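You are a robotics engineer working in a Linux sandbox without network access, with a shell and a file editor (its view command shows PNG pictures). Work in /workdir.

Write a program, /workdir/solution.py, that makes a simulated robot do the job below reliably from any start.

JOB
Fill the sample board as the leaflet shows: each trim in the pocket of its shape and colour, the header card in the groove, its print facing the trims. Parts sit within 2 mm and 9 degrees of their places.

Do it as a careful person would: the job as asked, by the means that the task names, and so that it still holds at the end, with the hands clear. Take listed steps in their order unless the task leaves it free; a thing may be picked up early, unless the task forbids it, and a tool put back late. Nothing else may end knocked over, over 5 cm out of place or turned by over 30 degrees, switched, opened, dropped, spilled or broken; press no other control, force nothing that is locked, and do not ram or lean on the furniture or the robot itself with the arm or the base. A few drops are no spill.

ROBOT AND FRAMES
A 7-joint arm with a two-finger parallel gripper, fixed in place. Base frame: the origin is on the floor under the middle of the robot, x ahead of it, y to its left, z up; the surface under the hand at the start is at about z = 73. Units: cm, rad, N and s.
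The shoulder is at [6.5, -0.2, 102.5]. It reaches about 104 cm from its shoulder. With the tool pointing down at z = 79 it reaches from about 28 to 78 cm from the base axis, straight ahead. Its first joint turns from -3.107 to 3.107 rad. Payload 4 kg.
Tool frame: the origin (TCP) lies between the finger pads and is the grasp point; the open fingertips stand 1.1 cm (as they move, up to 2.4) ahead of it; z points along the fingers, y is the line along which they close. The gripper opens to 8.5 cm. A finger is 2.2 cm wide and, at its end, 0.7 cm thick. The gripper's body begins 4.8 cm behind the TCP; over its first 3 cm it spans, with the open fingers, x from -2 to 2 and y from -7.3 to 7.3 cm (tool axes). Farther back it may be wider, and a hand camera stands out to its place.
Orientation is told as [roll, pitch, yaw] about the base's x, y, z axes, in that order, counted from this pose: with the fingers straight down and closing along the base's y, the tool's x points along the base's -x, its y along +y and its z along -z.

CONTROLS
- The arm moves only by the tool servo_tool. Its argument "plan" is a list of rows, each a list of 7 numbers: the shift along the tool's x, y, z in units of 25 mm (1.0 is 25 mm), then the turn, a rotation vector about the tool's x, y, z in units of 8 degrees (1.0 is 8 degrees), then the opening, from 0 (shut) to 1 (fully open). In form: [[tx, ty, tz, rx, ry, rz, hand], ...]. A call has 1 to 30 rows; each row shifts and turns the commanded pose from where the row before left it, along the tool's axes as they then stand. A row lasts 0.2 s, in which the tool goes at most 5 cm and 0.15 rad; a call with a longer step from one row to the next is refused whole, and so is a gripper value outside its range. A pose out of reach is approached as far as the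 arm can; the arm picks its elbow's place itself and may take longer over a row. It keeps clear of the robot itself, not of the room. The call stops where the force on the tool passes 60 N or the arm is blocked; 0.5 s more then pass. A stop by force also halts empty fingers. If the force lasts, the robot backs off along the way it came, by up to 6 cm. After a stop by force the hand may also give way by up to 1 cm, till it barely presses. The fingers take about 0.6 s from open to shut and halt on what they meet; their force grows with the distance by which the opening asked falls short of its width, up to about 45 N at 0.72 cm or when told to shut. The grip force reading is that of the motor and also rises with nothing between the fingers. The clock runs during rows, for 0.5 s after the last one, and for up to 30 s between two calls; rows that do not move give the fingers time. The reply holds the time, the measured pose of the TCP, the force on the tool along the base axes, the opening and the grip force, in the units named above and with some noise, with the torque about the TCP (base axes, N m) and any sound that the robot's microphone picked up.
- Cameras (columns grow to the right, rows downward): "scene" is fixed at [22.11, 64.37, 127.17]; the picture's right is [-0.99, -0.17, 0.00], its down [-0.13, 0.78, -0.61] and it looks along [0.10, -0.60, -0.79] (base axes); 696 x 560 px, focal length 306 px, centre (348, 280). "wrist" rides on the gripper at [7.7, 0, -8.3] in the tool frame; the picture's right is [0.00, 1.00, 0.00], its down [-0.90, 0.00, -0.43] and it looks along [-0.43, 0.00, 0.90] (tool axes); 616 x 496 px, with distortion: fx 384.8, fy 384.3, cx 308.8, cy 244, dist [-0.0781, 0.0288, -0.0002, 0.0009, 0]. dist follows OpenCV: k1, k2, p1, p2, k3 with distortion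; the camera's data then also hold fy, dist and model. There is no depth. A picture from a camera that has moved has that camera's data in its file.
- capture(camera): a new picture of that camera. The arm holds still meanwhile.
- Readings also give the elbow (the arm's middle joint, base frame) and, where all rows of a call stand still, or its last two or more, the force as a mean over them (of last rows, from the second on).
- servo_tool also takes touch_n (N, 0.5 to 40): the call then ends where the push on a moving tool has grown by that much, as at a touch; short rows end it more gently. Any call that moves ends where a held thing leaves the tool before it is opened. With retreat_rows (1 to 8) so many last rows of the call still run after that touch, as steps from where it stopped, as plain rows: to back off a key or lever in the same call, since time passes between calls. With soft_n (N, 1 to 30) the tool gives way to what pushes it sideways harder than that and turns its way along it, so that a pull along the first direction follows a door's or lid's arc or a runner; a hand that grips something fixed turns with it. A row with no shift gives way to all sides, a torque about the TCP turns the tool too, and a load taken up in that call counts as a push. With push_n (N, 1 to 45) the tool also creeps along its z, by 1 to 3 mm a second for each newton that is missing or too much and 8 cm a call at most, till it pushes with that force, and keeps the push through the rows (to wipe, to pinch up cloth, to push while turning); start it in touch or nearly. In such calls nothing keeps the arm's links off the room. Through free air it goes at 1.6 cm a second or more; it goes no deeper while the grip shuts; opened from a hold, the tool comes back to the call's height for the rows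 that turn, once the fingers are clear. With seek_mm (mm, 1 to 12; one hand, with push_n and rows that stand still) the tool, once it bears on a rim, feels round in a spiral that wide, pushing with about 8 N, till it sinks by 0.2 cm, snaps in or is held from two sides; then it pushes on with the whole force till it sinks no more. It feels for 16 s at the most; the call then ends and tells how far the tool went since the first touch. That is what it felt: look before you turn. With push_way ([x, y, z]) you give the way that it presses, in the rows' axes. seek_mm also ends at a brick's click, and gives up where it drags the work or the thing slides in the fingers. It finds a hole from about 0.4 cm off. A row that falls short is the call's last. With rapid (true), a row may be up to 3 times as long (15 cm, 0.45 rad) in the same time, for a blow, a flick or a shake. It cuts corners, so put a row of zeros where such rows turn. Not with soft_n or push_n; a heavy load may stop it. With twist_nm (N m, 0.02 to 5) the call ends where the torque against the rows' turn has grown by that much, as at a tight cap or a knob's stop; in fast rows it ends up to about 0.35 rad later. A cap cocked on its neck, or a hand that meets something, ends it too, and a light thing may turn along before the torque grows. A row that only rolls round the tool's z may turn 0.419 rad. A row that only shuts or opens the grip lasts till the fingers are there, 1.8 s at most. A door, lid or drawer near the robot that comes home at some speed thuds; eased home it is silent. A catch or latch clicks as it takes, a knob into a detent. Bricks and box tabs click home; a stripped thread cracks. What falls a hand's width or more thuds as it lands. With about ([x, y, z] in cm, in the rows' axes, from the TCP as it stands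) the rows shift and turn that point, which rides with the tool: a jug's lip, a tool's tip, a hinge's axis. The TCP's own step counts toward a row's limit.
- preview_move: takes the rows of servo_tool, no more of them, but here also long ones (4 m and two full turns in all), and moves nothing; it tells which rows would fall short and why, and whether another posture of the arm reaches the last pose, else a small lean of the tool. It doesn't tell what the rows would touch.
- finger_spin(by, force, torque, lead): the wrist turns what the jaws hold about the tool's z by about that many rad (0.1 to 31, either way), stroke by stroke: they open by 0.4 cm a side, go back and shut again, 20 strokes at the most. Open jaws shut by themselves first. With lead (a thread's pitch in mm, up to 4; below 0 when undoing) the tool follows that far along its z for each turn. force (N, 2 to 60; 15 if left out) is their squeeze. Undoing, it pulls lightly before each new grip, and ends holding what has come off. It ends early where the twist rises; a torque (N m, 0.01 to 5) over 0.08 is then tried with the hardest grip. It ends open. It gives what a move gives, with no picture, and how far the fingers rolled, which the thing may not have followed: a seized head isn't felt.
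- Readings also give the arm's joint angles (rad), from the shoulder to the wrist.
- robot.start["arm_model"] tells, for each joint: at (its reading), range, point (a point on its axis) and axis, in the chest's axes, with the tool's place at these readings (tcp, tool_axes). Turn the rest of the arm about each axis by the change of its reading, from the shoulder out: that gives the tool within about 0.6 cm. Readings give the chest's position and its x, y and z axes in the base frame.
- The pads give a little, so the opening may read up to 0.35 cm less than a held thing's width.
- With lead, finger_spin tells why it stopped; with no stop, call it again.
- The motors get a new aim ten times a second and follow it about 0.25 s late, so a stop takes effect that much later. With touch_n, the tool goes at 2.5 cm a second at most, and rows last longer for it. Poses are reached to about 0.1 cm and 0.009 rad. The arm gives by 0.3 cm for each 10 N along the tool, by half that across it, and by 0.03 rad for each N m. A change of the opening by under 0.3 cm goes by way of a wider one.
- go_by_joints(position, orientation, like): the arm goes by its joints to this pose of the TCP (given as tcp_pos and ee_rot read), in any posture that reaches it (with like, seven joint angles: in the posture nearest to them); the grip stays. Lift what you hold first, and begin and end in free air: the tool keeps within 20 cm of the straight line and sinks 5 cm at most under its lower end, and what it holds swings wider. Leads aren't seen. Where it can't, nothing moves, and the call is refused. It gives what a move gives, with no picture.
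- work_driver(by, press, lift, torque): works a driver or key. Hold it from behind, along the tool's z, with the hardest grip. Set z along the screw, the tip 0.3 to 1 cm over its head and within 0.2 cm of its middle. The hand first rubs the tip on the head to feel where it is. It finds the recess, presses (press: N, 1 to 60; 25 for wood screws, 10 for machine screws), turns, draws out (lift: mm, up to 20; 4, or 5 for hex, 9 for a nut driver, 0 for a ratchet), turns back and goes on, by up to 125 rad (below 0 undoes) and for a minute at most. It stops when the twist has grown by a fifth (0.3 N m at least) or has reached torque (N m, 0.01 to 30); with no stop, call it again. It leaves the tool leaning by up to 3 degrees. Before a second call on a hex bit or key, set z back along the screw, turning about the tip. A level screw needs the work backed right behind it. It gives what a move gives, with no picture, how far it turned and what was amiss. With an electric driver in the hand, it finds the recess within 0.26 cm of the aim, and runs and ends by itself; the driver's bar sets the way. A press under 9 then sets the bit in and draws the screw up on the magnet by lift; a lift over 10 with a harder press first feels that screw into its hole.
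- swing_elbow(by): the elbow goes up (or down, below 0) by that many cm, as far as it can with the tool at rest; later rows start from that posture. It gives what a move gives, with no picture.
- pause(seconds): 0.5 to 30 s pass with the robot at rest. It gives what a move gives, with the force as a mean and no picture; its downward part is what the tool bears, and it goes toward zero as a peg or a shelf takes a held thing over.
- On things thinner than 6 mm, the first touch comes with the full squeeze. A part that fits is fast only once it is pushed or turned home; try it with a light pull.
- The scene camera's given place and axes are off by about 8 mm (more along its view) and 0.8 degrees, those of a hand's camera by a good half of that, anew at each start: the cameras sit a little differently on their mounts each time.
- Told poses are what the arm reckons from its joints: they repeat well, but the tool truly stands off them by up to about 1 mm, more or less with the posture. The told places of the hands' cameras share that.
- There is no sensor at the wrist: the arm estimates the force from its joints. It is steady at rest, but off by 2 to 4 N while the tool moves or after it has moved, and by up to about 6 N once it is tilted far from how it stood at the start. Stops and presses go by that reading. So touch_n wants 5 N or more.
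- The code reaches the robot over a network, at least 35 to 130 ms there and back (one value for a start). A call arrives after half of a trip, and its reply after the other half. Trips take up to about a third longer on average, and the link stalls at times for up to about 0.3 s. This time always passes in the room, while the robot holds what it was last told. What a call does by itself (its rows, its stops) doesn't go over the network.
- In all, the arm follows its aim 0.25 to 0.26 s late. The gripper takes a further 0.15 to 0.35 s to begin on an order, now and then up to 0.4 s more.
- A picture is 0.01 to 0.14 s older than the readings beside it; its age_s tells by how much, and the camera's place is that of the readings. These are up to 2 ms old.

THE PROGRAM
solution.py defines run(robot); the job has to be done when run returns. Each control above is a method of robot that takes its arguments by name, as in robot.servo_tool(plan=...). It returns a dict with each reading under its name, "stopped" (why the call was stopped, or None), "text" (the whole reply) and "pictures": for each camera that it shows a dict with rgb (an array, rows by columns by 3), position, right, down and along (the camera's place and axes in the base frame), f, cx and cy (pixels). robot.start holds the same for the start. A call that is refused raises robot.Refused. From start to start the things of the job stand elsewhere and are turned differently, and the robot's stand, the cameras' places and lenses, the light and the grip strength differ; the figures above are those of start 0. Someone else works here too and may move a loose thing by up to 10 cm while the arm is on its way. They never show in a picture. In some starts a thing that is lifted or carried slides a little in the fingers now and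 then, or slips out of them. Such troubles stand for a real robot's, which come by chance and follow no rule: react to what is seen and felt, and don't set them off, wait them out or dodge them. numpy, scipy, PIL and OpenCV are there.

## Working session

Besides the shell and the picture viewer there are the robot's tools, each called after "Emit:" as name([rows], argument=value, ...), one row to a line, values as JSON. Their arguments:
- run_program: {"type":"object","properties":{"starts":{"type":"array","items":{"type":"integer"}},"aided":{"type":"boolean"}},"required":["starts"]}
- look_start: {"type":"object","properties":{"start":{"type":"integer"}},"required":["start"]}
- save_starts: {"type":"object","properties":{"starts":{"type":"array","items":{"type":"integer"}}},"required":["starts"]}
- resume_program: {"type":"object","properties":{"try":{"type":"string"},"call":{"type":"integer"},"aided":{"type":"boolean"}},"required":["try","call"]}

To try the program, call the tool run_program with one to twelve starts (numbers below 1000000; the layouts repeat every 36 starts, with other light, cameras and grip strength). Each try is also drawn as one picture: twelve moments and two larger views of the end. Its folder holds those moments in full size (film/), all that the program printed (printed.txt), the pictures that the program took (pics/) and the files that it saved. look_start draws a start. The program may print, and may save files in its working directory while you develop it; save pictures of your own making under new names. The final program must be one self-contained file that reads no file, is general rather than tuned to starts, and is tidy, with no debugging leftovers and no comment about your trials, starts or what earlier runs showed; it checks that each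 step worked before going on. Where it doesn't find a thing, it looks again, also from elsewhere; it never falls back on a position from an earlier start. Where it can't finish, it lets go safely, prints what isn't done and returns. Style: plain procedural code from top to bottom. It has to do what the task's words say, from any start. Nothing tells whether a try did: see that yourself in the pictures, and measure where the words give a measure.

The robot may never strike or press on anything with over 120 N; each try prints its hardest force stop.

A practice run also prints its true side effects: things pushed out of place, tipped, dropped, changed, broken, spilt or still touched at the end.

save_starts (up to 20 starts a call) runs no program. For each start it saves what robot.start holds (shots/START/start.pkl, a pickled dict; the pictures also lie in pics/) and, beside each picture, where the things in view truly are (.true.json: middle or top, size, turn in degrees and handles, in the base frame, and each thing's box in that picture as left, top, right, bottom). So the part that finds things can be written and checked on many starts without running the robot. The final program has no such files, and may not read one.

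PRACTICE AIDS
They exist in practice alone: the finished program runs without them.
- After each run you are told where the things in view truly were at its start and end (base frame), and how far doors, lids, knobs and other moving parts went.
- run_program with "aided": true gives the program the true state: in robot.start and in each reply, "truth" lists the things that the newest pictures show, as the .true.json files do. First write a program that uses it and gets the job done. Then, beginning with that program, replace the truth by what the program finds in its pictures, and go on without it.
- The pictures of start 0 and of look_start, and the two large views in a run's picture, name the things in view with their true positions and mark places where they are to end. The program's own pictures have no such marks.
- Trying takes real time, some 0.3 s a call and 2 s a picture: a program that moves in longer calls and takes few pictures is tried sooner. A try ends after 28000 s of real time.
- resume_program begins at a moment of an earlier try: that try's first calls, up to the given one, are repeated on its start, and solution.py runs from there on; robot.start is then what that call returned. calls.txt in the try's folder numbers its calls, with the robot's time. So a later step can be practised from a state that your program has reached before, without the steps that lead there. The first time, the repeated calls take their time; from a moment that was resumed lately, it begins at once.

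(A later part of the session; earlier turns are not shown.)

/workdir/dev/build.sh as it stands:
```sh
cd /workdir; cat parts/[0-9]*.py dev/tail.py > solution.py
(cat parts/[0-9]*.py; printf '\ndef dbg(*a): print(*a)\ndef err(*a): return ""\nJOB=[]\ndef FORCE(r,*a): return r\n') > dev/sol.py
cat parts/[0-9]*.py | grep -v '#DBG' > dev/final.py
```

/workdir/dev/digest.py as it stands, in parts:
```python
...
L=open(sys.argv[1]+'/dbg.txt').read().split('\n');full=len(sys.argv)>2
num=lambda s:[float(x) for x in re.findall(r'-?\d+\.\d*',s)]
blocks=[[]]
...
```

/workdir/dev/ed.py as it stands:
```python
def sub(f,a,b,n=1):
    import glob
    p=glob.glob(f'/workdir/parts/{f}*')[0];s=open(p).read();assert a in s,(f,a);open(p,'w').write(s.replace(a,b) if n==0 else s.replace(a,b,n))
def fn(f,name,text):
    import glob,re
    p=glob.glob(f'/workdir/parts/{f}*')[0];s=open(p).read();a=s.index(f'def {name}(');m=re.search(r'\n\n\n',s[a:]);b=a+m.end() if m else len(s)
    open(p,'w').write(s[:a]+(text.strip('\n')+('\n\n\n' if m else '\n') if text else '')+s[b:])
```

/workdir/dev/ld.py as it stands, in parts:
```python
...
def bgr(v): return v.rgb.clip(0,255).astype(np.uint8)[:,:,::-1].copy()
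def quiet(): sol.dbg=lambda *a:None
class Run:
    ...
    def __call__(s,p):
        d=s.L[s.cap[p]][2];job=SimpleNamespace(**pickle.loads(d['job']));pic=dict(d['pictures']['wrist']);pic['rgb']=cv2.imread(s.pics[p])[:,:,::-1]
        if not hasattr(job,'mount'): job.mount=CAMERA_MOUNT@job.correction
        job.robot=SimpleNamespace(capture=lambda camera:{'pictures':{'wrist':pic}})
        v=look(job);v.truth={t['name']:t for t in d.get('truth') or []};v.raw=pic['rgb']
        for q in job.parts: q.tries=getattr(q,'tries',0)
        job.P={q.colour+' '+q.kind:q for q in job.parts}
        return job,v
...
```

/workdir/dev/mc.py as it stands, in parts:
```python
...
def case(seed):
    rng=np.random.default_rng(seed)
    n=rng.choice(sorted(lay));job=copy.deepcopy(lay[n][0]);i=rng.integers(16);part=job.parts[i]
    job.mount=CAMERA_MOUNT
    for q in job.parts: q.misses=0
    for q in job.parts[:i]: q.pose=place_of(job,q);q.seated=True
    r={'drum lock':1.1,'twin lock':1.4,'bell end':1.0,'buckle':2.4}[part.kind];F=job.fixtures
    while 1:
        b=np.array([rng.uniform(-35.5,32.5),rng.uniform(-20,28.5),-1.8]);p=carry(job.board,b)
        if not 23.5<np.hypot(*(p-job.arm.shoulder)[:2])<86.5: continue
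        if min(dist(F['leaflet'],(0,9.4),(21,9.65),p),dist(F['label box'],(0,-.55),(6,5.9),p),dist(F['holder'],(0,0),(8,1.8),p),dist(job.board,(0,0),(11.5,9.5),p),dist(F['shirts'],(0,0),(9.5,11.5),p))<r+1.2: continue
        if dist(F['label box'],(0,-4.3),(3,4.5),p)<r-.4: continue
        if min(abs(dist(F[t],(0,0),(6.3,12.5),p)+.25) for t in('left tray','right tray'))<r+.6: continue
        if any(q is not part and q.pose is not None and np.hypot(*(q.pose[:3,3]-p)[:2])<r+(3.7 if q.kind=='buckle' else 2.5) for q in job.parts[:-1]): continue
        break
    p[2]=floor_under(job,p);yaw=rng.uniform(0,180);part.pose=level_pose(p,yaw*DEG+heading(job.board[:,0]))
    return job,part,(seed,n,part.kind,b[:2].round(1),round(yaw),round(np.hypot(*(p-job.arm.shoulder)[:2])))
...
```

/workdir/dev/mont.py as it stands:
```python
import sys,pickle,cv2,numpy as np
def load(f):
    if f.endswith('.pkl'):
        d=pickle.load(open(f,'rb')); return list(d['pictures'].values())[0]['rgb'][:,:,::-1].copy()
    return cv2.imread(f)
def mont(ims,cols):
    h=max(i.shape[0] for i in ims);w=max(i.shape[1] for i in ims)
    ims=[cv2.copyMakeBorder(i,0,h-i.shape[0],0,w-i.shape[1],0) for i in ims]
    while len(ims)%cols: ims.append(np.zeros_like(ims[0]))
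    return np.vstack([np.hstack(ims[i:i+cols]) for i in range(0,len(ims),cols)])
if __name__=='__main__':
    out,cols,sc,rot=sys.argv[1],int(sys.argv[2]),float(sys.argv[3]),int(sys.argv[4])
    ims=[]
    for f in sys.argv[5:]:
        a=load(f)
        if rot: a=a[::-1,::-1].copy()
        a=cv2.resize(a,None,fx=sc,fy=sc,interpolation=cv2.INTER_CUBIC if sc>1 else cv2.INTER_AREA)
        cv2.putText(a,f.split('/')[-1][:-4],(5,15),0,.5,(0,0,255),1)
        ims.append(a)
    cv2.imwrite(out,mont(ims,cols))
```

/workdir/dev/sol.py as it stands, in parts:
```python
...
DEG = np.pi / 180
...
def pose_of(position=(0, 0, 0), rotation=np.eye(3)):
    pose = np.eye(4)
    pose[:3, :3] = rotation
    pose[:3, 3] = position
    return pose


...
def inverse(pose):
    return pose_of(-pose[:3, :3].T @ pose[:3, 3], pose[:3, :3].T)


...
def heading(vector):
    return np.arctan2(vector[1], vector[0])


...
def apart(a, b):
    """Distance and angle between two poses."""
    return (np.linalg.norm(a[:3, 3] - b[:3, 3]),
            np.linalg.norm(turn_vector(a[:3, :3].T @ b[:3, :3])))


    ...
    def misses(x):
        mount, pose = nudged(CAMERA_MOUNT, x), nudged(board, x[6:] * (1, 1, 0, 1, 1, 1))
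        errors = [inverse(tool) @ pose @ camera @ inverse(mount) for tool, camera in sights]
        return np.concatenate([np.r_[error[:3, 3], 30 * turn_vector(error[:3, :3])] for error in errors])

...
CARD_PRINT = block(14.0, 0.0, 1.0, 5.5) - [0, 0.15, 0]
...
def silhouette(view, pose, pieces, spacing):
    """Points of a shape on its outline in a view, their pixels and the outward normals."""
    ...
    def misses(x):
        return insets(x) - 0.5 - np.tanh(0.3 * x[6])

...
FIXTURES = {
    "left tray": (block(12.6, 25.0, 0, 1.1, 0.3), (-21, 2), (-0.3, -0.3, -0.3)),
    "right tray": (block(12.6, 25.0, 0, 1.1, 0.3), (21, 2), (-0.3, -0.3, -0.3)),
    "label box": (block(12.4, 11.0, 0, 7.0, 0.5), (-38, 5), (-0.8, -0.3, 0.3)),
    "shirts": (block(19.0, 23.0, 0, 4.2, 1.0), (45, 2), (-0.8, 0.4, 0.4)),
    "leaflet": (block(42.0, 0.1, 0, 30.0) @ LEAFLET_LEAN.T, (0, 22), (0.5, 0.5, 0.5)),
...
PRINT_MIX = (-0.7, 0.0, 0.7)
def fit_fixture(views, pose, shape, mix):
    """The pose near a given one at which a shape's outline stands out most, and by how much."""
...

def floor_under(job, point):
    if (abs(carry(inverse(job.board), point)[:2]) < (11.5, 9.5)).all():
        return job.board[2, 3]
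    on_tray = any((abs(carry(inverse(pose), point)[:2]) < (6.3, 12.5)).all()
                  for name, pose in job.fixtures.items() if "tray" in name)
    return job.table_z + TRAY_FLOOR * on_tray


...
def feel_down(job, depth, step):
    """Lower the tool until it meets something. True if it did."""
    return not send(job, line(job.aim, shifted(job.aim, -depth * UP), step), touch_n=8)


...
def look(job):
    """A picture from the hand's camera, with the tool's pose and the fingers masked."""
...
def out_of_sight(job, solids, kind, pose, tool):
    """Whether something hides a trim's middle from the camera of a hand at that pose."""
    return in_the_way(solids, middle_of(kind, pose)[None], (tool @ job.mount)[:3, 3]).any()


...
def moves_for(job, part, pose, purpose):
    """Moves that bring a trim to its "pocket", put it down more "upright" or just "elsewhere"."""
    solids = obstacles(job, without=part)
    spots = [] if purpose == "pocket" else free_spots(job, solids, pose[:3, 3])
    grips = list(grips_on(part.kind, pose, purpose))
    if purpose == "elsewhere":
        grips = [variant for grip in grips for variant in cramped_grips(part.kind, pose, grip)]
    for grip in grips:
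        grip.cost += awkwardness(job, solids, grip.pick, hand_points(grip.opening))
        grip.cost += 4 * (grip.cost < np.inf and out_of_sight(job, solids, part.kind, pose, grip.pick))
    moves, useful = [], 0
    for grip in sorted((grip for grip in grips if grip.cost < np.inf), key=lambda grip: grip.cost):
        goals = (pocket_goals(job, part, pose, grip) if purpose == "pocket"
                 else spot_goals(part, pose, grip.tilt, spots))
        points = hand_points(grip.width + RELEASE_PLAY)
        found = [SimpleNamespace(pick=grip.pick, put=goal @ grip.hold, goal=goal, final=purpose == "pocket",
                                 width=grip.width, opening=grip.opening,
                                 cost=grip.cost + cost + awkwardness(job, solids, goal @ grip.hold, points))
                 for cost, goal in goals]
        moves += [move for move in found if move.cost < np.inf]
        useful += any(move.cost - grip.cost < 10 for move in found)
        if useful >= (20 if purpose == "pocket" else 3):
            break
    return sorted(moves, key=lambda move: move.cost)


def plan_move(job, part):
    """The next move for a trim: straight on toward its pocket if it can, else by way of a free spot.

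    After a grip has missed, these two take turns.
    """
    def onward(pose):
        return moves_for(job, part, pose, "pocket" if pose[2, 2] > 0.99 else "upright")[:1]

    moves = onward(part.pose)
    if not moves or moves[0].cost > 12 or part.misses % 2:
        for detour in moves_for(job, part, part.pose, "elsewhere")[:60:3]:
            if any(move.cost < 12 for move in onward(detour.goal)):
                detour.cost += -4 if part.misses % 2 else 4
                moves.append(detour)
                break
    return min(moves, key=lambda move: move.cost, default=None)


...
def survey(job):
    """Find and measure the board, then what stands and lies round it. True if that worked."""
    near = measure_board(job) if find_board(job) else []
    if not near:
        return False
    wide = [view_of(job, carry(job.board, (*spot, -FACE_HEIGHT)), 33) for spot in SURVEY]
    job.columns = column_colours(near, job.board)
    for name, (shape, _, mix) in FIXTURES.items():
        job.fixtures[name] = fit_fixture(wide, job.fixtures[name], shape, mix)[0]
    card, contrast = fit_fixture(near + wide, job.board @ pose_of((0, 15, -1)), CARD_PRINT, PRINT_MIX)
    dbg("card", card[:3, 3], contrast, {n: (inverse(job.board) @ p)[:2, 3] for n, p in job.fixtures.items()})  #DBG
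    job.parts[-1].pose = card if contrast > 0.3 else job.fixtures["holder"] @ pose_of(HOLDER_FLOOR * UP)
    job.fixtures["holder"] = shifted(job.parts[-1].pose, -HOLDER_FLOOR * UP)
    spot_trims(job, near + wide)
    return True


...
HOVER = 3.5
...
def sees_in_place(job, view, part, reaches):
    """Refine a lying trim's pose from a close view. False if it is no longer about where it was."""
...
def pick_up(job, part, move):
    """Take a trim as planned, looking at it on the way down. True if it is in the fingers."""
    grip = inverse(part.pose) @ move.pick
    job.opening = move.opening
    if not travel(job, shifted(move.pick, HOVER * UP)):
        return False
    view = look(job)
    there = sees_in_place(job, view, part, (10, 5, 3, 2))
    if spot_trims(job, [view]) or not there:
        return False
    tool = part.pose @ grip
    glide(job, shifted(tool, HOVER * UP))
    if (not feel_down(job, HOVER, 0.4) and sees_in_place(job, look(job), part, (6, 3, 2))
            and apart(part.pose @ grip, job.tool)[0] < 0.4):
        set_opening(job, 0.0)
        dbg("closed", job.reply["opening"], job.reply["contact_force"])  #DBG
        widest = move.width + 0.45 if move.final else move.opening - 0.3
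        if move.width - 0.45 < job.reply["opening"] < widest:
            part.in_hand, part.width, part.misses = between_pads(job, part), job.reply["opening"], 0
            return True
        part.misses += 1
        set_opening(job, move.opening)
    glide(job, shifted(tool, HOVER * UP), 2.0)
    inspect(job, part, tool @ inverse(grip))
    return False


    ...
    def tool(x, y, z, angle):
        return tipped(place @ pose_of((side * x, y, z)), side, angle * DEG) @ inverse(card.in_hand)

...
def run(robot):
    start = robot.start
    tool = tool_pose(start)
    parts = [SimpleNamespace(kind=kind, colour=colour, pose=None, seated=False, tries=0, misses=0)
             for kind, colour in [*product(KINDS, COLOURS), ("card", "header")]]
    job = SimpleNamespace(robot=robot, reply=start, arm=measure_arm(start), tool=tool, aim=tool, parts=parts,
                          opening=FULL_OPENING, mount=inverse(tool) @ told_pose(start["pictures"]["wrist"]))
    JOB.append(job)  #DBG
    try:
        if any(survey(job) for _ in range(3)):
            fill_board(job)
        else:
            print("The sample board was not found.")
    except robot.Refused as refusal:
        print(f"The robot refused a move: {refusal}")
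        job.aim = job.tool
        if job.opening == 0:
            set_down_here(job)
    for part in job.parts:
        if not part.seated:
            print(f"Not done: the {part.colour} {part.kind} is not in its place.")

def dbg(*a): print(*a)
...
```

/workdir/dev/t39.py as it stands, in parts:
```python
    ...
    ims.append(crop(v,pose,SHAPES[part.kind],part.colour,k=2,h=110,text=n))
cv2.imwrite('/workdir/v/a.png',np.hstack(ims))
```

```bash
cd /workdir/dev; cat > t40.py <<'E'
from ld import *
R=Run('031_start27');J=R(16)[0];ims=[]
print(inverse(J.board)@J.fixtures['left tray'])
for p in (9,10,11):
    job,v=R(p);im=bgr(v)
    for pose,c in ((J.fixtures['left tray'],(0,0,255)),(J.board@pose_of((-21,2,-1.8)),(0,255,0))):
        for q in silhouette(v,pose,[FIXTURES['left tray'][0]],6)[1]: cv2.circle(im,tuple(q.round().astype(int)),1,c,-1)
    ims.append(cv2.resize(im,None,fx=.8,fy=.8))
cv2.imwrite('/workdir/v/a.png',np.hstack(ims))
import re
for f in sorted(glob.glob('/workdir/runs/0[123]*/dbg.txt')):
    for l in open(f):
        if "'left tray'" in l:
            x=np.array([float(a) for a in re.findall(r'-?\d+\.\d*',l[l.index('{'):])])
            if abs(x[:10]-[-21,2,21,2,-37.8,5,45.1,1.6,0,21.8]).max()>.8: print(f.split('/')[-2],x)
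E
python t40.py; sed -n '/c295 p84 PLAN/,/c360/p' ../runs/031_start27/dbg.txt | grep -v -E 'elbow|seat' | head -24 | cut -c1-150
```

```text
[[  1.     0.01   0.   -22.45]
 [ -0.01   1.     0.    -1.85]
 [  0.     0.     1.    -1.8 ]
 [  0.     0.     0.     1.  ]]
010_start14 [-20.6    2.15  20.94   2.09 -37.51   4.91  45.31   1.81  -2.    21.     0.55  14.92]
010_start3 [-20.6    2.09  22.68   2.22 -37.46   4.87  45.27   1.38  -0.49  18.69  -0.52  14.9 ]
010_start9 [-19.77   1.67  20.94   2.09 -37.7    4.9   45.23   1.43   0.06  21.66   0.09  13.94]
011_start10 [-19.51   1.08  20.35   2.13 -37.47   4.81  45.23   1.43  -2.81  21.25   2.23  15.36]
011_start13 [-19.66  -3.06  21.     2.15 -37.78   4.77  45.25   0.05   0.    21.69   1.55  14.45]
011_start14 [-20.6    1.94  20.85   2.09 -37.68   4.73  45.21   2.    -2.    20.91   0.48  14.83]
011_start17 [-20.51   3.63  21.03   2.15 -37.46   4.96  45.25  -0.23   0.06  21.81   2.96  16.56]
011_start3 [-20.6    2.15  22.73   2.26 -37.4    4.96  45.33   1.3   -0.46  18.75  -0.45  14.96]
012_start1 [-20.28   3.77  20.94   2.09 -37.75   4.85  45.25   1.39   0.    21.72   4.32  15.7 ]
012_start13 [-19.66  -2.94  21.     2.15 -37.76   4.82  45.26  -0.04   0.    21.69   1.61  14.45]
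012_start2 [-22.27   4.32  20.94   2.06 -37.61   4.94  45.19  -0.19   0.06  21.66  -1.63  15.18]
012_start5 [-19.25   2.    20.85   2.25 -37.76   4.82  45.25   1.54   1.06  19.91   2.91  14.8 ]
013_start11 [-20.75   2.03  20.78   0.54 -37.77   4.87  45.27   1.41   0.    21.75  -0.31  15.34]
013_start12 [-20.6    2.13  20.88   1.03 -37.43   4.93  45.25  -0.15   1.91  21.46  -1.7   14.99]
013_start6 [-20.79   2.34  20.94   2.15 -37.48   4.89  45.27  -0.03   0.91  21.34  -3.24  17.94]
018_start18 [-20.6    2.09  20.88   2.   -37.7    4.9   45.27   1.41   0.98  20.6    3.02  15.8 ]
018_start19 [-20.93   3.51  20.94   2.21 -37.33   4.81  45.17   1.52  -0.86  19.79   4.27  14.63]
018_start20 [-20.54   2.09  20.94   2.06 -37.75   4.93  45.21  -0.44  -0.91  19.91  -1.12  14.82]
018_start23 [-20.66   1.69  19.6    1.61 -37.61   4.39  44.79  -0.29  -0.21  21.25  -2.45  14.17]
019_start18 [-20.6    2.09  20.94   2.09 -37.7    4.92  45.26   1.5    0.91  20.66   2.94  15.8 ]
019_start23 [-20.81   1.94  19.75   1.9  -37.75   4.65  44.94   1.54  -0.16  21.54  -2.47  14.37]
020_start19 [-20.89   3.54  20.94   2.15 -37.34   4.89  45.25   0.01  -0.81  19.84   4.3   14.63]
020_start20 [-20.54   2.15  21.     1.94 -37.55   5.    45.25   1.78  -0.91  19.85  -1.06  14.87]
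020_start6 [-20.79   2.39  21.     2.09 -37.39   4.92  45.25   1.39   0.91  21.34  -3.27  17.94]
021_start18 [-20.75   2.    20.94   2.15 -37.7    4.76  45.1    1.55   0.85  20.6    3.52  15.67]
021_start23 [-20.75   2.    19.91   1.94 -37.72   4.78  45.15   1.55  -0.06  21.72  -1.66  14.54]
022_start39 [-20.75   1.94  22.58   2.38 -37.51   4.76  45.25   0.02  -0.56  18.58   0.15  14.9 ]
022_start47 [-20.75   2.    20.75   0.54 -37.55   4.87  45.26  -0.18  -0.    21.66   0.3   15.25]
022_start48 [-20.6    2.19  20.85   1.   -37.61   4.94  45.25  -0.25   1.91  21.46  -2.36  15.07]
022_start49 [-19.54  -2.91  21.     2.09 -37.43   4.93  45.25  -0.05   0.06  21.66   1.63  14.43]
022_start53 [-20.51   3.63  21.03   2.09 -37.46   4.93  45.25   1.3    0.06  21.72   3.58  16.37]
029_start158 [-20.75   2.    21.     2.25 -37.75   4.75  45.25  -0.15  -2.06  20.88   1.1   14.87]
029_start227 [-20.75   2.06  20.75   0.51 -37.6    4.82  45.25  -0.46  -0.06  21.69   0.3   15.3 ]
029_start270 [-20.6    2.15  21.     2.09 -37.71   4.9   45.31   1.39   0.92  20.66   3.67  15.69]
029_start304 [-20.69   2.06  20.94   2.15 -37.67   4.83  45.25  -0.12  -0.    21.66  -2.25  15.37]
029_start81 [-19.92   1.54  20.94   2.15 -37.69   4.81  45.23   1.46  -0.06  21.66   0.16  13.  ]
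029_start85 [-19.66  -2.91  20.94   2.15 -37.72   4.83  45.21  -0.06  -0.    21.66   1.55  14.4 ]
031_start27 [-22.45  -1.85  20.94   2.06 -37.67   5.02  45.21   1.32   0.15  21.66  -4.4   14.07]
c295 p84 PLAN green bell end 508.600 [-19.06  -18.524  -1.073] 0.000 (False 4.970 1.500 45.000)
c297 p85 see 0.913 [0.318 0.216] 1.788 err [ 0.09 -0.06 -0.43] tilt 95
c299 p85 STOP stopped in row 9: the force on the tool changed by as much a 0.845 0.006 [-0.4, 0.7, 1.4] 2.790 [1.888, 0.962, 0.255, 1.754, 0.326, 1.07
c311 p88 inspect [0.339 0.927 0.891 0.387 0.924 0.915] [-0.08   0.995 -0.052] err [ 0.02 -0.01  0.02] tilt 95
c311 p88 PLAN green bell end 541.500 [-19.074 -18.187  -0.568] -0.052 (False 3.938 1.500 50.000)
c313 p89 see 0.992 [0.012 0.024] 0.971 err [0.02 0.   0.02] tilt 95
c315 p89 STOP stopped in row 9: the force on the tool changed by as much a 0.401 0.002 [0.7, 0.7, 1.7] 2.830 [1.883, 1.023, 0.215, 1.676, 0.363, 1.189
c327 p92 inspect [0.876 0.818 0.855 0.413 0.7   0.829] [-0.08   0.995 -0.052] err [0.04 0.   0.02] tilt 95
c327 p92 PLAN green bell end 575.300 [-19.061 -18.182  -0.568] -0.052 (False 3.938 1.500 50.000)
c329 p93 see 0.992 [ 0.037 -0.004] 2.293 err [ 0.05 -0.03  0.02] tilt 95
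c331 p93 STOP stopped in row 9: the force on the tool changed by as much a 0.360 0.001 [0.3, 1.0, 2.7] 2.790 [1.888, 1.025, 0.225, 1.676, 0.356, 1.185
c343 p96 inspect [0.968 0.768 0.8   0.442 0.736 0.817] [-0.08   0.995 -0.052] err [ 0.   -0.    0.02] tilt 95
c343 p96 PLAN green bell end 609.900 [-19.086 -18.182  -0.568] -0.052 (False 3.938 1.500 50.000)
c345 p97 see 1.000 [ 0.011 -0.025] 0.422 err [ 0.01 -0.03  0.02] tilt 95
c347 p97 STOP stopped in row 9: the force on the tool changed by as much a 0.419 0.004 [-0.7, 2.3, 2.0] 2.830 [1.894, 1.026, 0.227, 1.676, 0.353, 1.18
c359 p100 inspect [0.968 0.963 0.958 0.404 0.959 0.935] [-0.08   0.995 -0.052] err [ 0.02 -0.01  0.02] tilt 95
c359 p100 PLAN green bell end 643.900 [-19.068 -18.181  -0.568] -0.052 (False 3.938 1.500 50.000)
c361 p101 see 0.976 [ 0.014 -0.033] 0.325 err [ 0.03 -0.05  0.02] tilt 95
c363 p101 STOP stopped in row 9: the force on the tool changed by as much a 0.411 0.002 [0.2, 1.9, 2.8] 2.830 [1.881, 1.026, 0.218, 1.672, 0.356, 1.19
c375 p104 inspect [0.959 0.931 0.904 0.532 0.932 0.922] [-0.08   0.995 -0.052] err [ 0.01 -0.01  0.02] tilt 95
c375 p104 PLAN green bell end 677.700 [-19.071 -18.175  -0.568] -0.052 (False 3.938 1.500 50.000)
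c377 p105 see 0.960 [-0.002 -0.045] 0.007 err [ 0.01 -0.06  0.02] tilt 95
c379 p105 STOP stopped in row 9: the force on the tool changed by as much a 0.417 0.002 [-0.9, 1.4, 2.6] 2.760 [1.897, 1.025, 0.232, 1.681, 0.351, 1.1
c391 p108 inspect [0.945 0.884 0.94  0.47  0.94  0.917] [-0.08   0.995 -0.052] err [ 0.03 -0.02  0.02] tilt 95
```

View /workdir/v/a.png

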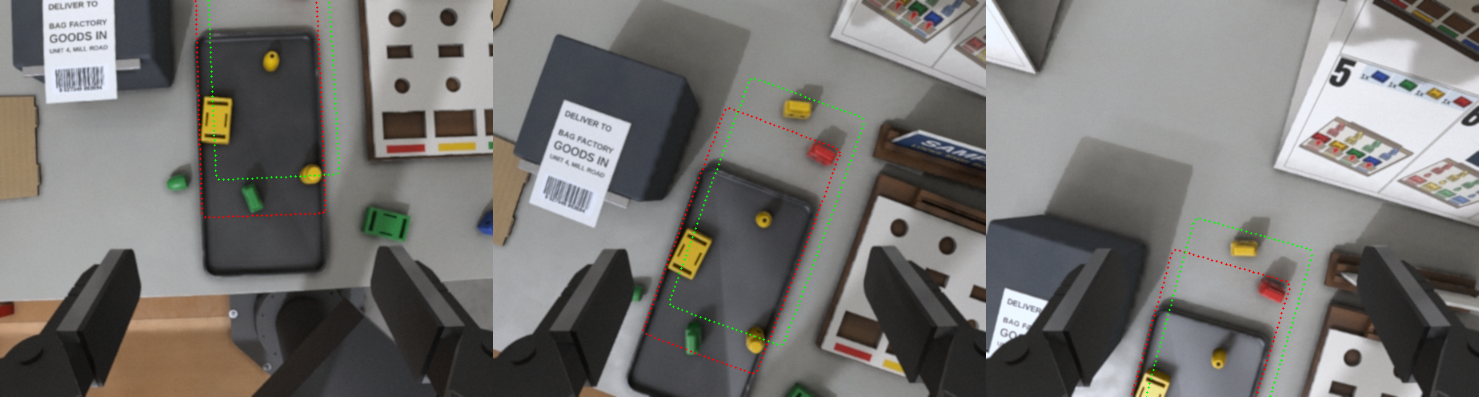

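```bash
cd /workdir/dev; nproc; cat > t41.py <<'E'
from ld import *
from multiprocessing import Pool
quiet()
def go(d):
    cv2.setNumThreads(1)
    R=Run(d);p=int([l for l in R.lines if "'left tray'" in l][0].split()[1][1:]);J=R(p+1)[0];wide=[R(q)[1] for q in range(p-7,p+1)];out=d
    for name,(shape,side,mix) in FIXTURES.items():
        if name=='holder': continue
        fits=[fit_fixture(wide,J.board@pose_of((side[0]+x,side[1]+y,-1.8)),shape,mix) for x,y in product((0,-10,10),repeat=2)]
        b=max(fits,key=lambda f:f[1]);far=[f[1] for f in fits if apart(f[0],b[0])[0]>2]
        out+=' | %s %.2f'%(name[:5],fits[0][1])+(' BEST %.2f %s'%(b[1],(inverse(J.board)@b[0])[:2,3]) if apart(b[0],fits[0][0])[0]>.7 else '')+' 2nd %.2f'%max(far,default=0)
    return out
ds=['011_start10','012_start1','012_start2','012_start5','013_start8','020_start19','020_start20','020_start4','020_start6','021_start23']+[d.split('/')[-1] for d in sorted(glob.glob('/workdir/runs/02[29]*'))]+['031_start27']
t=time.time()
with Pool(4) as P:
    for o in P.imap(go,ds): print(o,flush=True)
print(time.time()-t)
E
OMP_NUM_THREADS=1 OPENBLAS_NUM_THREADS=1 python t41.py
```

```text
2
011_start10 | left  0.58 2nd 0.40 | right 0.57 2nd 0.36 | label 0.37 2nd 0.29 | shirt 0.32 2nd 0.24 | leafl 0.74 2nd 0.24
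012_start1 | left  0.55 2nd 0.37 | right 0.55 2nd 0.33 | label 0.34 2nd 0.22 | shirt 0.36 2nd 0.23 | leafl 0.69 2nd 0.37
012_start2 | left  0.61 2nd 0.37 | right 0.52 2nd 0.33 | label 0.40 2nd 0.26 | shirt 0.30 2nd 0.13 | leafl 0.71 2nd 0.42
012_start5 | left  0.54 2nd 0.38 | right 0.57 2nd 0.38 | label 0.32 2nd 0.26 | shirt 0.32 2nd 0.12 | leafl 0.60 2nd 0.50
013_start8 | left  0.57 2nd 0.36 | right 0.54 2nd 0.36 | label 0.35 2nd 0.22 | shirt 0.29 2nd 0.12 | leafl 0.61 2nd 0.38
020_start19 | left  0.63 2nd 0.40 | right 0.51 2nd 0.35 | label 0.36 2nd 0.29 | shirt 0.29 2nd 0.20 | leafl 0.62 2nd 0.45
020_start20 | left  0.59 2nd 0.41 | right 0.54 2nd 0.33 | label 0.36 2nd 0.21 | shirt 0.36 2nd 0.36 | leafl 0.60 2nd 0.41
020_start4 | left  0.60 2nd 0.39 | right 0.57 2nd 0.35 | label 0.34 2nd 0.23 | shirt 0.29 2nd 0.12 | leafl 0.67 2nd 0.48
020_start6 | left  0.61 2nd 0.37 | right 0.57 2nd 0.36 | label 0.36 2nd 0.28 | shirt 0.31 2nd 0.22 | leafl 0.66 2nd 0.47
021_start23 | left  0.63 2nd 0.44 | right 0.54 2nd 0.34 | label 0.38 2nd 0.31 | shirt 0.30 2nd 0.13 | leafl 0.62 2nd 0.45
022_start39 | left  0.61 2nd 0.44 | right 0.55 2nd 0.39 | label 0.33 2nd 0.29 | shirt 0.35 2nd 0.26 | leafl 0.68 2nd 0.36
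022_start47 | left  0.65 2nd 0.43 | right 0.53 2nd 0.27 | label 0.37 2nd 0.27 | shirt 0.37 2nd 0.27 | leafl 0.66 2nd 0.46
022_start48 | left  0.56 2nd 0.37 | right 0.52 2nd 0.33 | label 0.33 BEST 0.33 [-51.64  -5.41] 2nd 0.33 | shirt 0.37 2nd 0.16 | leafl 0.70 2nd 0.41
022_start49 | left  0.61 2nd 0.35 | right 0.52 2nd 0.30 | label 0.33 2nd 0.21 | shirt 0.30 2nd 0.19 | leafl 0.67 2nd 0.37
022_start51 | left  0.56 2nd 0.37 | right 0.50 2nd 0.33 | label 0.38 2nd 0.29 | shirt 0.34 BEST 0.35 [45.31 -0.11] 2nd 0.21 | leafl 0.68 2nd 0.40
022_start53 | left  0.61 2nd 0.34 | right 0.55 2nd 0.32 | label 0.37 2nd 0.29 | shirt 0.40 2nd 0.27 | leafl 0.74 2nd 0.48
029_start158 | left  0.52 2nd 0.37 | right 0.57 2nd 0.35 | label 0.39 2nd 0.26 | shirt 0.35 2nd 0.28 | leafl 0.63 2nd 0.33
029_start227 | left  0.62 2nd 0.43 | right 0.53 2nd 0.28 | label 0.37 2nd 0.33 | shirt 0.39 2nd 0.30 | leafl 0.62 2nd 0.44
029_start270 | left  0.57 2nd 0.39 | right 0.55 2nd 0.38 | label 0.40 2nd 0.26 | shirt 0.37 2nd 0.30 | leafl 0.67 2nd 0.46
029_start304 | left  0.63 2nd 0.42 | right 0.55 2nd 0.36 | label 0.36 2nd 0.23 | shirt 0.32 2nd 0.25 | leafl 0.70 2nd 0.48
029_start81 | left  0.52 2nd 0.32 | right 0.54 2nd 0.35 | label 0.33 2nd 0.29 | shirt 0.32 2nd 0.24 | leafl 0.61 2nd 0.39
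029_start85 | left  0.60 2nd 0.34 | right 0.55 2nd 0.32 | label 0.35 2nd 0.32 | shirt 0.30 2nd 0.20 | leafl 0.69 2nd 0.37
031_start27 | left  0.37 BEST 0.60 [-22.54  -7.77] 2nd 0.37 | right 0.54 2nd 0.38 | label 0.35 2nd 0.33 | shirt 0.32 2nd 0.23 | leafl 0.72 2nd 0.46
142.98723697662354
```

```bash
cd /workdir/dev; cat > e.py <<'E'
from ed import *
sub('40','''def floor_under(job, point):''','''def find_fixture(views, pose, shape, mix):
    """The same over a wide area; a fit farther off has to be clearly the better one."""
    fits = [fit_fixture(views, pose @ pose_of((x, y, 0)), shape, mix)
            for x, y in product((0, -10, 10), repeat=2)]
    best = max(fits, key=lambda fit: fit[1])
    return best if best[1] > fits[0][1] + 0.08 else fits[0]


def floor_under(job, point):''')
sub('70','job.fixtures[name] = fit_fixture(wide','job.fixtures[name] = find_fixture(wide')
sub('70','card, contrast = fit_fixture(','card, contrast = find_fixture(')
sub('60','''        grip.cost += 4 * (grip.cost < np.inf and out_of_sight(job, solids, part.kind, pose, grip.pick))
''','''        grip.cost += 4 * (grip.cost < np.inf and out_of_sight(job, solids, part.kind, pose, grip.pick))
        for distance, angle in (apart(missed, grip.pick) for missed in part.misses):
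            grip.cost += (angle < 22 * DEG) * (3 * (distance < 1.5) + 3 * (distance < 0.2))
''')
sub('60','''    moves = onward(part.pose)
    if not moves or moves[0].cost > 12 or part.misses % 2:''','''    moves, other_way = onward(part.pose), len(part.misses) % 2
    if not moves or moves[0].cost > 12 or other_way:''')
sub('60','-4 if part.misses % 2 else 4','-4 if other_way else 4')
sub('80','''    if (not feel_down(job, HOVER, 0.4) and sees_in_place(job, look(job), part, (6, 3, 2))
            and apart(part.pose @ grip, job.tool)[0] < 0.4):
''','''    if feel_down(job, HOVER, 0.4):
        part.misses.append(tool)
    elif sees_in_place(job, look(job), part, (6, 3, 2)) and apart(part.pose @ grip, job.tool)[0] < 0.4:
''')
sub('80','job.reply["opening"], 0\n','job.reply["opening"], []\n')
sub('80','part.misses += 1','part.misses.append(tool)')
sub('90','misses=0','misses=[]')
E
python e.py; grep -n 'misses' ../parts/[5-9]*.py | cut -c1-150; sed -i "s/q.tries=getattr(q,'tries',0)/q.tries=getattr(q,'tries',0);q.misses=q.misses if isinstance(getattr(q,'misses',0),list) else []/" ld.py; sed -i 's/^BUDGET = .*/BUDGET = 900/' tail.py; sh build.sh
cat > t42.py <<'E'
from ld import *
from multiprocessing import Pool
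quiet()
def go(d):
    cv2.setNumThreads(1)
    R=Run(d);p=int([l for l in R.lines if "'left tray'" in l][0].split()[1][1:]);J=R(p+1)[0];wide=[R(q)[1] for q in range(p-7,p+1)];near=[R(q)[1] for q in range(2,7)]
    for v in near: v.pose=v.tool@J.mount
    a=fit_fixture(near+wide,J.board@pose_of((0,15,-1)),CARD_PRINT,PRINT_MIX);b=find_fixture(near+wide,J.board@pose_of((0,15,-1)),CARD_PRINT,PRINT_MIX)
    return '%s %.2f %.2f %.1f yaw %.0f;'%(d[9:],a[1],b[1],apart(a[0],b[0])[0],heading((inverse(J.board)@a[0])[:,0])/DEG)
ds=['020_start19','020_start20','020_start4','020_start6','021_start23']+[d.split('/')[-1] for d in sorted(glob.glob('/workdir/runs/02[29]*'))]+['031_start27']
with Pool(2) as P: print(*P.map(go,ds))
E
OMP_NUM_THREADS=1 OPENBLAS_NUM_THREADS=1 python t42.py
```

```text
../parts/60_plan.py:198:        for distance, angle in (apart(missed, grip.pick) for missed in part.misses):
../parts/60_plan.py:224:    moves, other_way = onward(part.pose), len(part.misses) % 2
../parts/80_act.py:56:        part.misses.append(tool)
../parts/80_act.py:62:            part.in_hand, part.width, part.misses = between_pads(job, part), job.reply["opening"], []
../parts/80_act.py:64:        part.misses.append(tool)
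../parts/90_run.py:28:    parts = [SimpleNamespace(kind=kind, colour=colour, pose=None, seated=False, tries=0, misses=[])
19 0.57 0.57 0.0 yaw -4; 20 0.52 0.52 0.0 yaw -6; 4 0.50 0.50 0.0 yaw 4; 6 0.42 0.42 0.0 yaw 0; 23 0.58 0.58 0.0 yaw -3; 39 0.58 0.58 0.0 yaw -2; 47 0.61 0.61 0.0 yaw 0; 48 0.61 0.61 0.0 yaw -2; 49 0.60 0.60 0.0 yaw -2; 51 0.55 0.55 0.0 yaw -16; 53 0.52 0.52 0.0 yaw -10; 158 0.46 0.46 0.0 yaw -8; 227 0.60 0.60 0.0 yaw -0; 270 0.50 0.50 0.0 yaw -11; 304 0.60 0.60 0.0 yaw -9; 81 0.57 0.57 0.0 yaw 4; 85 0.58 0.58 0.0 yaw -2; 27 0.44 0.44 0.0 yaw 4;
```

```bash
cd /workdir && ls && ls parts dev && sh dev/build.sh && wc -l solution.py dev/final.py
```

```text
dev
parts
parts_before_hole
pics
runs
shots
solution.py
start0
v
dev:
ba.py
ba2.py
ba3.py
base.py
boards.pkl
build.sh
cal3.pkl
cal3b.pkl
digest.py
drops.py
ds10.pkl
ds9.pkl
e.py
ed.py
ends.py
exp1.py
exp2.py
final.py
final_v1.py
h.pkl
install.sh
lay.pkl
ld.py
mc.pkl
mc.py
mk_ds.py
mont.py
moved.py
resume.py
sheet.py
show.sh
sol.py
survey_test.py
sv13.pkl
sv14.pkl
sv17.pkl
sv22.pkl
sv7.pkl
sv9.pkl
t10.py
t11.py
t12.py
t13.py
t14.py
t15.py
t16.py
t17.py
t18.py
t19.py
t20.py
t21.py
t22.py
t23.py
t24.py
t25.py
t26.py
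t27.py
t28.py
t29.py
t30.py
t31.py
t32.py
t33.py
t34.py
t35.py
t36.py
t37.py
t38.py
t39.py
t40.py
t41.py
t42.py
t5.py
t6.py
t7.py
t8.py
t9.py
t_1.py
t_2.py
t_3.py
t_4.py
t_all.py
t_ba.py
t_c.py
t_d.py
t_edge.py
t_f.py
t_fix.py
t_fix2.py
t_lay.py
t_mount.py
t_p.py
t_plan.py
t_shape.py
t_spot.py
t_tri.py
tail.py

parts:
00_head.py
10_camera.py
20_board.py
30_trims.py
40_room.py
50_arm.py
60_plan.py
70_survey.py
80_act.py
85_card.py
90_run.py
  1874 solution.py
  1786 dev/final.py
  3660 total
```

Emit:
run_program(starts=[27,63], aided=true)

```text
start 27: the program ran to its end; ended at 758 s after 416 calls; force stops 0; side effects: none; picture: runs/032_start27/film.png
truly, at the start (base frame, cm): red buckle middle [43.6, 5.0, 73.6], turned 82.0 degrees; yellow buckle middle [20.9, 46.3, 74.0], turned -142.0 degrees; green buckle middle [24.9, 26.3, 73.6], turned -61.0 degrees; blue buckle middle [77.8, 28.0, 73.6], turned -53.0 degrees; red bell end middle [57.7, 12.9, 74.4], turned -156.0 degrees; yellow bell end middle [29.1, 46.3, 74.4], turned -148.0 degrees; green bell end middle [13.5, 45.1, 73.7], turned -115.0 degrees; blue bell end middle [62.5, 6.3, 74.0], turned -44.0 degrees; red twin lock middle [37.2, 49.8, 74.3], turned 126.0 degrees; yellow twin lock middle [36.9, 55.0, 74.3], turned -31.0 degrees; green twin lock middle [17.6, 38.4, 74.7], turned -115.0 degrees; blue twin lock middle [32.8, 17.8, 74.3], turned -180.0 degrees; red drum lock middle [55.8, 2.0, 74.4], turned -132.0 degrees; yellow drum lock middle [23.2, 35.7, 74.8], turned -47.0 degrees; green drum lock middle [58.8, 23.2, 74.8], turned -72.0 degrees; blue drum lock middle [67.0, 19.7, 74.8], turned 73.0 degrees
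truly, at the end (base frame, cm): red buckle middle [33.3, 32.1, 75.0], turned 135.0 degrees; yellow buckle middle [37.1, 28.3, 75.0], turned 135.0 degrees; green buckle middle [40.9, 24.4, 75.0], turned -45.0 degrees; blue buckle middle [44.8, 20.6, 75.0], turned -45.0 degrees; red bell end middle [36.2, 34.9, 75.4], turned -156.0 degrees; yellow bell end middle [40.0, 31.1, 75.4], turned -148.0 degrees; green bell end middle [43.8, 27.3, 75.4], turned 31.0 degrees; blue bell end middle [47.6, 23.4, 75.4], turned -28.0 degrees; red twin lock middle [38.6, 37.4, 75.7], turned 136.0 degrees; yellow twin lock middle [42.5, 33.6, 75.7], turned -45.0 degrees; green twin lock middle [46.2, 29.7, 75.7], turned 135.0 degrees; blue twin lock middle [50.1, 25.9, 75.7], turned 135.0 degrees; red drum lock middle [41.1, 39.8, 75.8], turned -47.0 degrees; yellow drum lock middle [44.9, 36.0, 75.8], turned -44.0 degrees; green drum lock middle [48.7, 32.1, 75.8], turned -44.0 degrees; blue drum lock middle [52.6, 28.3, 75.8], turned 134.0 degrees
real 573 cpu 51

start 63: the program ran to its end; ended at 673 s after 367 calls; force stops 0; side effects: none; picture: runs/032_start63/film.png
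truly, at the start (base frame, cm): red buckle middle [43.6, 5.1, 73.6], turned 82.0 degrees; yellow buckle middle [20.9, 46.3, 74.0], turned -142.0 degrees; green buckle middle [24.9, 26.3, 73.6], turned -61.0 degrees; blue buckle middle [77.8, 28.0, 73.6], turned -53.0 degrees; yellow bell end middle [29.1, 46.3, 74.4], turned -148.0 degrees; blue bell end middle [62.5, 6.4, 74.0], turned -44.0 degrees; red twin lock middle [37.2, 49.8, 74.3], turned 126.0 degrees; yellow twin lock middle [36.9, 55.0, 74.3], turned -31.0 degrees; green twin lock middle [17.6, 38.4, 74.7], turned -115.0 degrees; blue twin lock middle [32.8, 17.8, 74.3], turned -180.0 degrees; red drum lock middle [55.7, 2.0, 74.4], turned -132.0 degrees; yellow drum lock middle [23.2, 35.7, 74.8], turned -47.0 degrees; green drum lock middle [58.8, 23.2, 74.8], turned -72.0 degrees; blue drum lock middle [67.0, 19.7, 74.8], turned 73.0 degrees; header card middle [49.5, 43.5, 76.5], turned -41.0 degrees; sample board middle [43.3, 30.6, 74.2], turned -45.0 degrees
truly, at the end (base frame, cm): red buckle middle [33.2, 32.0, 75.0], turned 135.0 degrees; yellow buckle middle [37.1, 28.3, 75.0], turned 135.0 degrees; green buckle middle [41.0, 24.4, 75.0], turned -45.0 degrees; blue buckle middle [44.7, 20.6, 75.0], turned -45.0 degrees; red bell end middle [36.1, 34.9, 75.4], turned -156.0 degrees; yellow bell end middle [40.0, 31.1, 75.4], turned -148.0 degrees; green bell end middle [43.8, 27.2, 75.4], turned 19.0 degrees; blue bell end middle [47.6, 23.4, 75.4], turned -44.0 degrees; red twin lock middle [38.6, 37.4, 75.7], turned 135.0 degrees; yellow twin lock middle [42.4, 33.5, 75.7], turned -45.0 degrees; green twin lock middle [46.2, 29.7, 75.7], turned 135.0 degrees; blue twin lock middle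 [50.1, 25.9, 75.7], turned 135.0 degrees; red drum lock middle [41.1, 39.9, 75.8], turned -47.0 degrees; yellow drum lock middle [44.9, 36.0, 75.8], turned -45.0 degrees; green drum lock middle [48.8, 32.2, 75.8], turned -46.0 degrees; blue drum lock middle [52.5, 28.3, 75.8], turned 135.0 degrees
real 503 cpu 43
```

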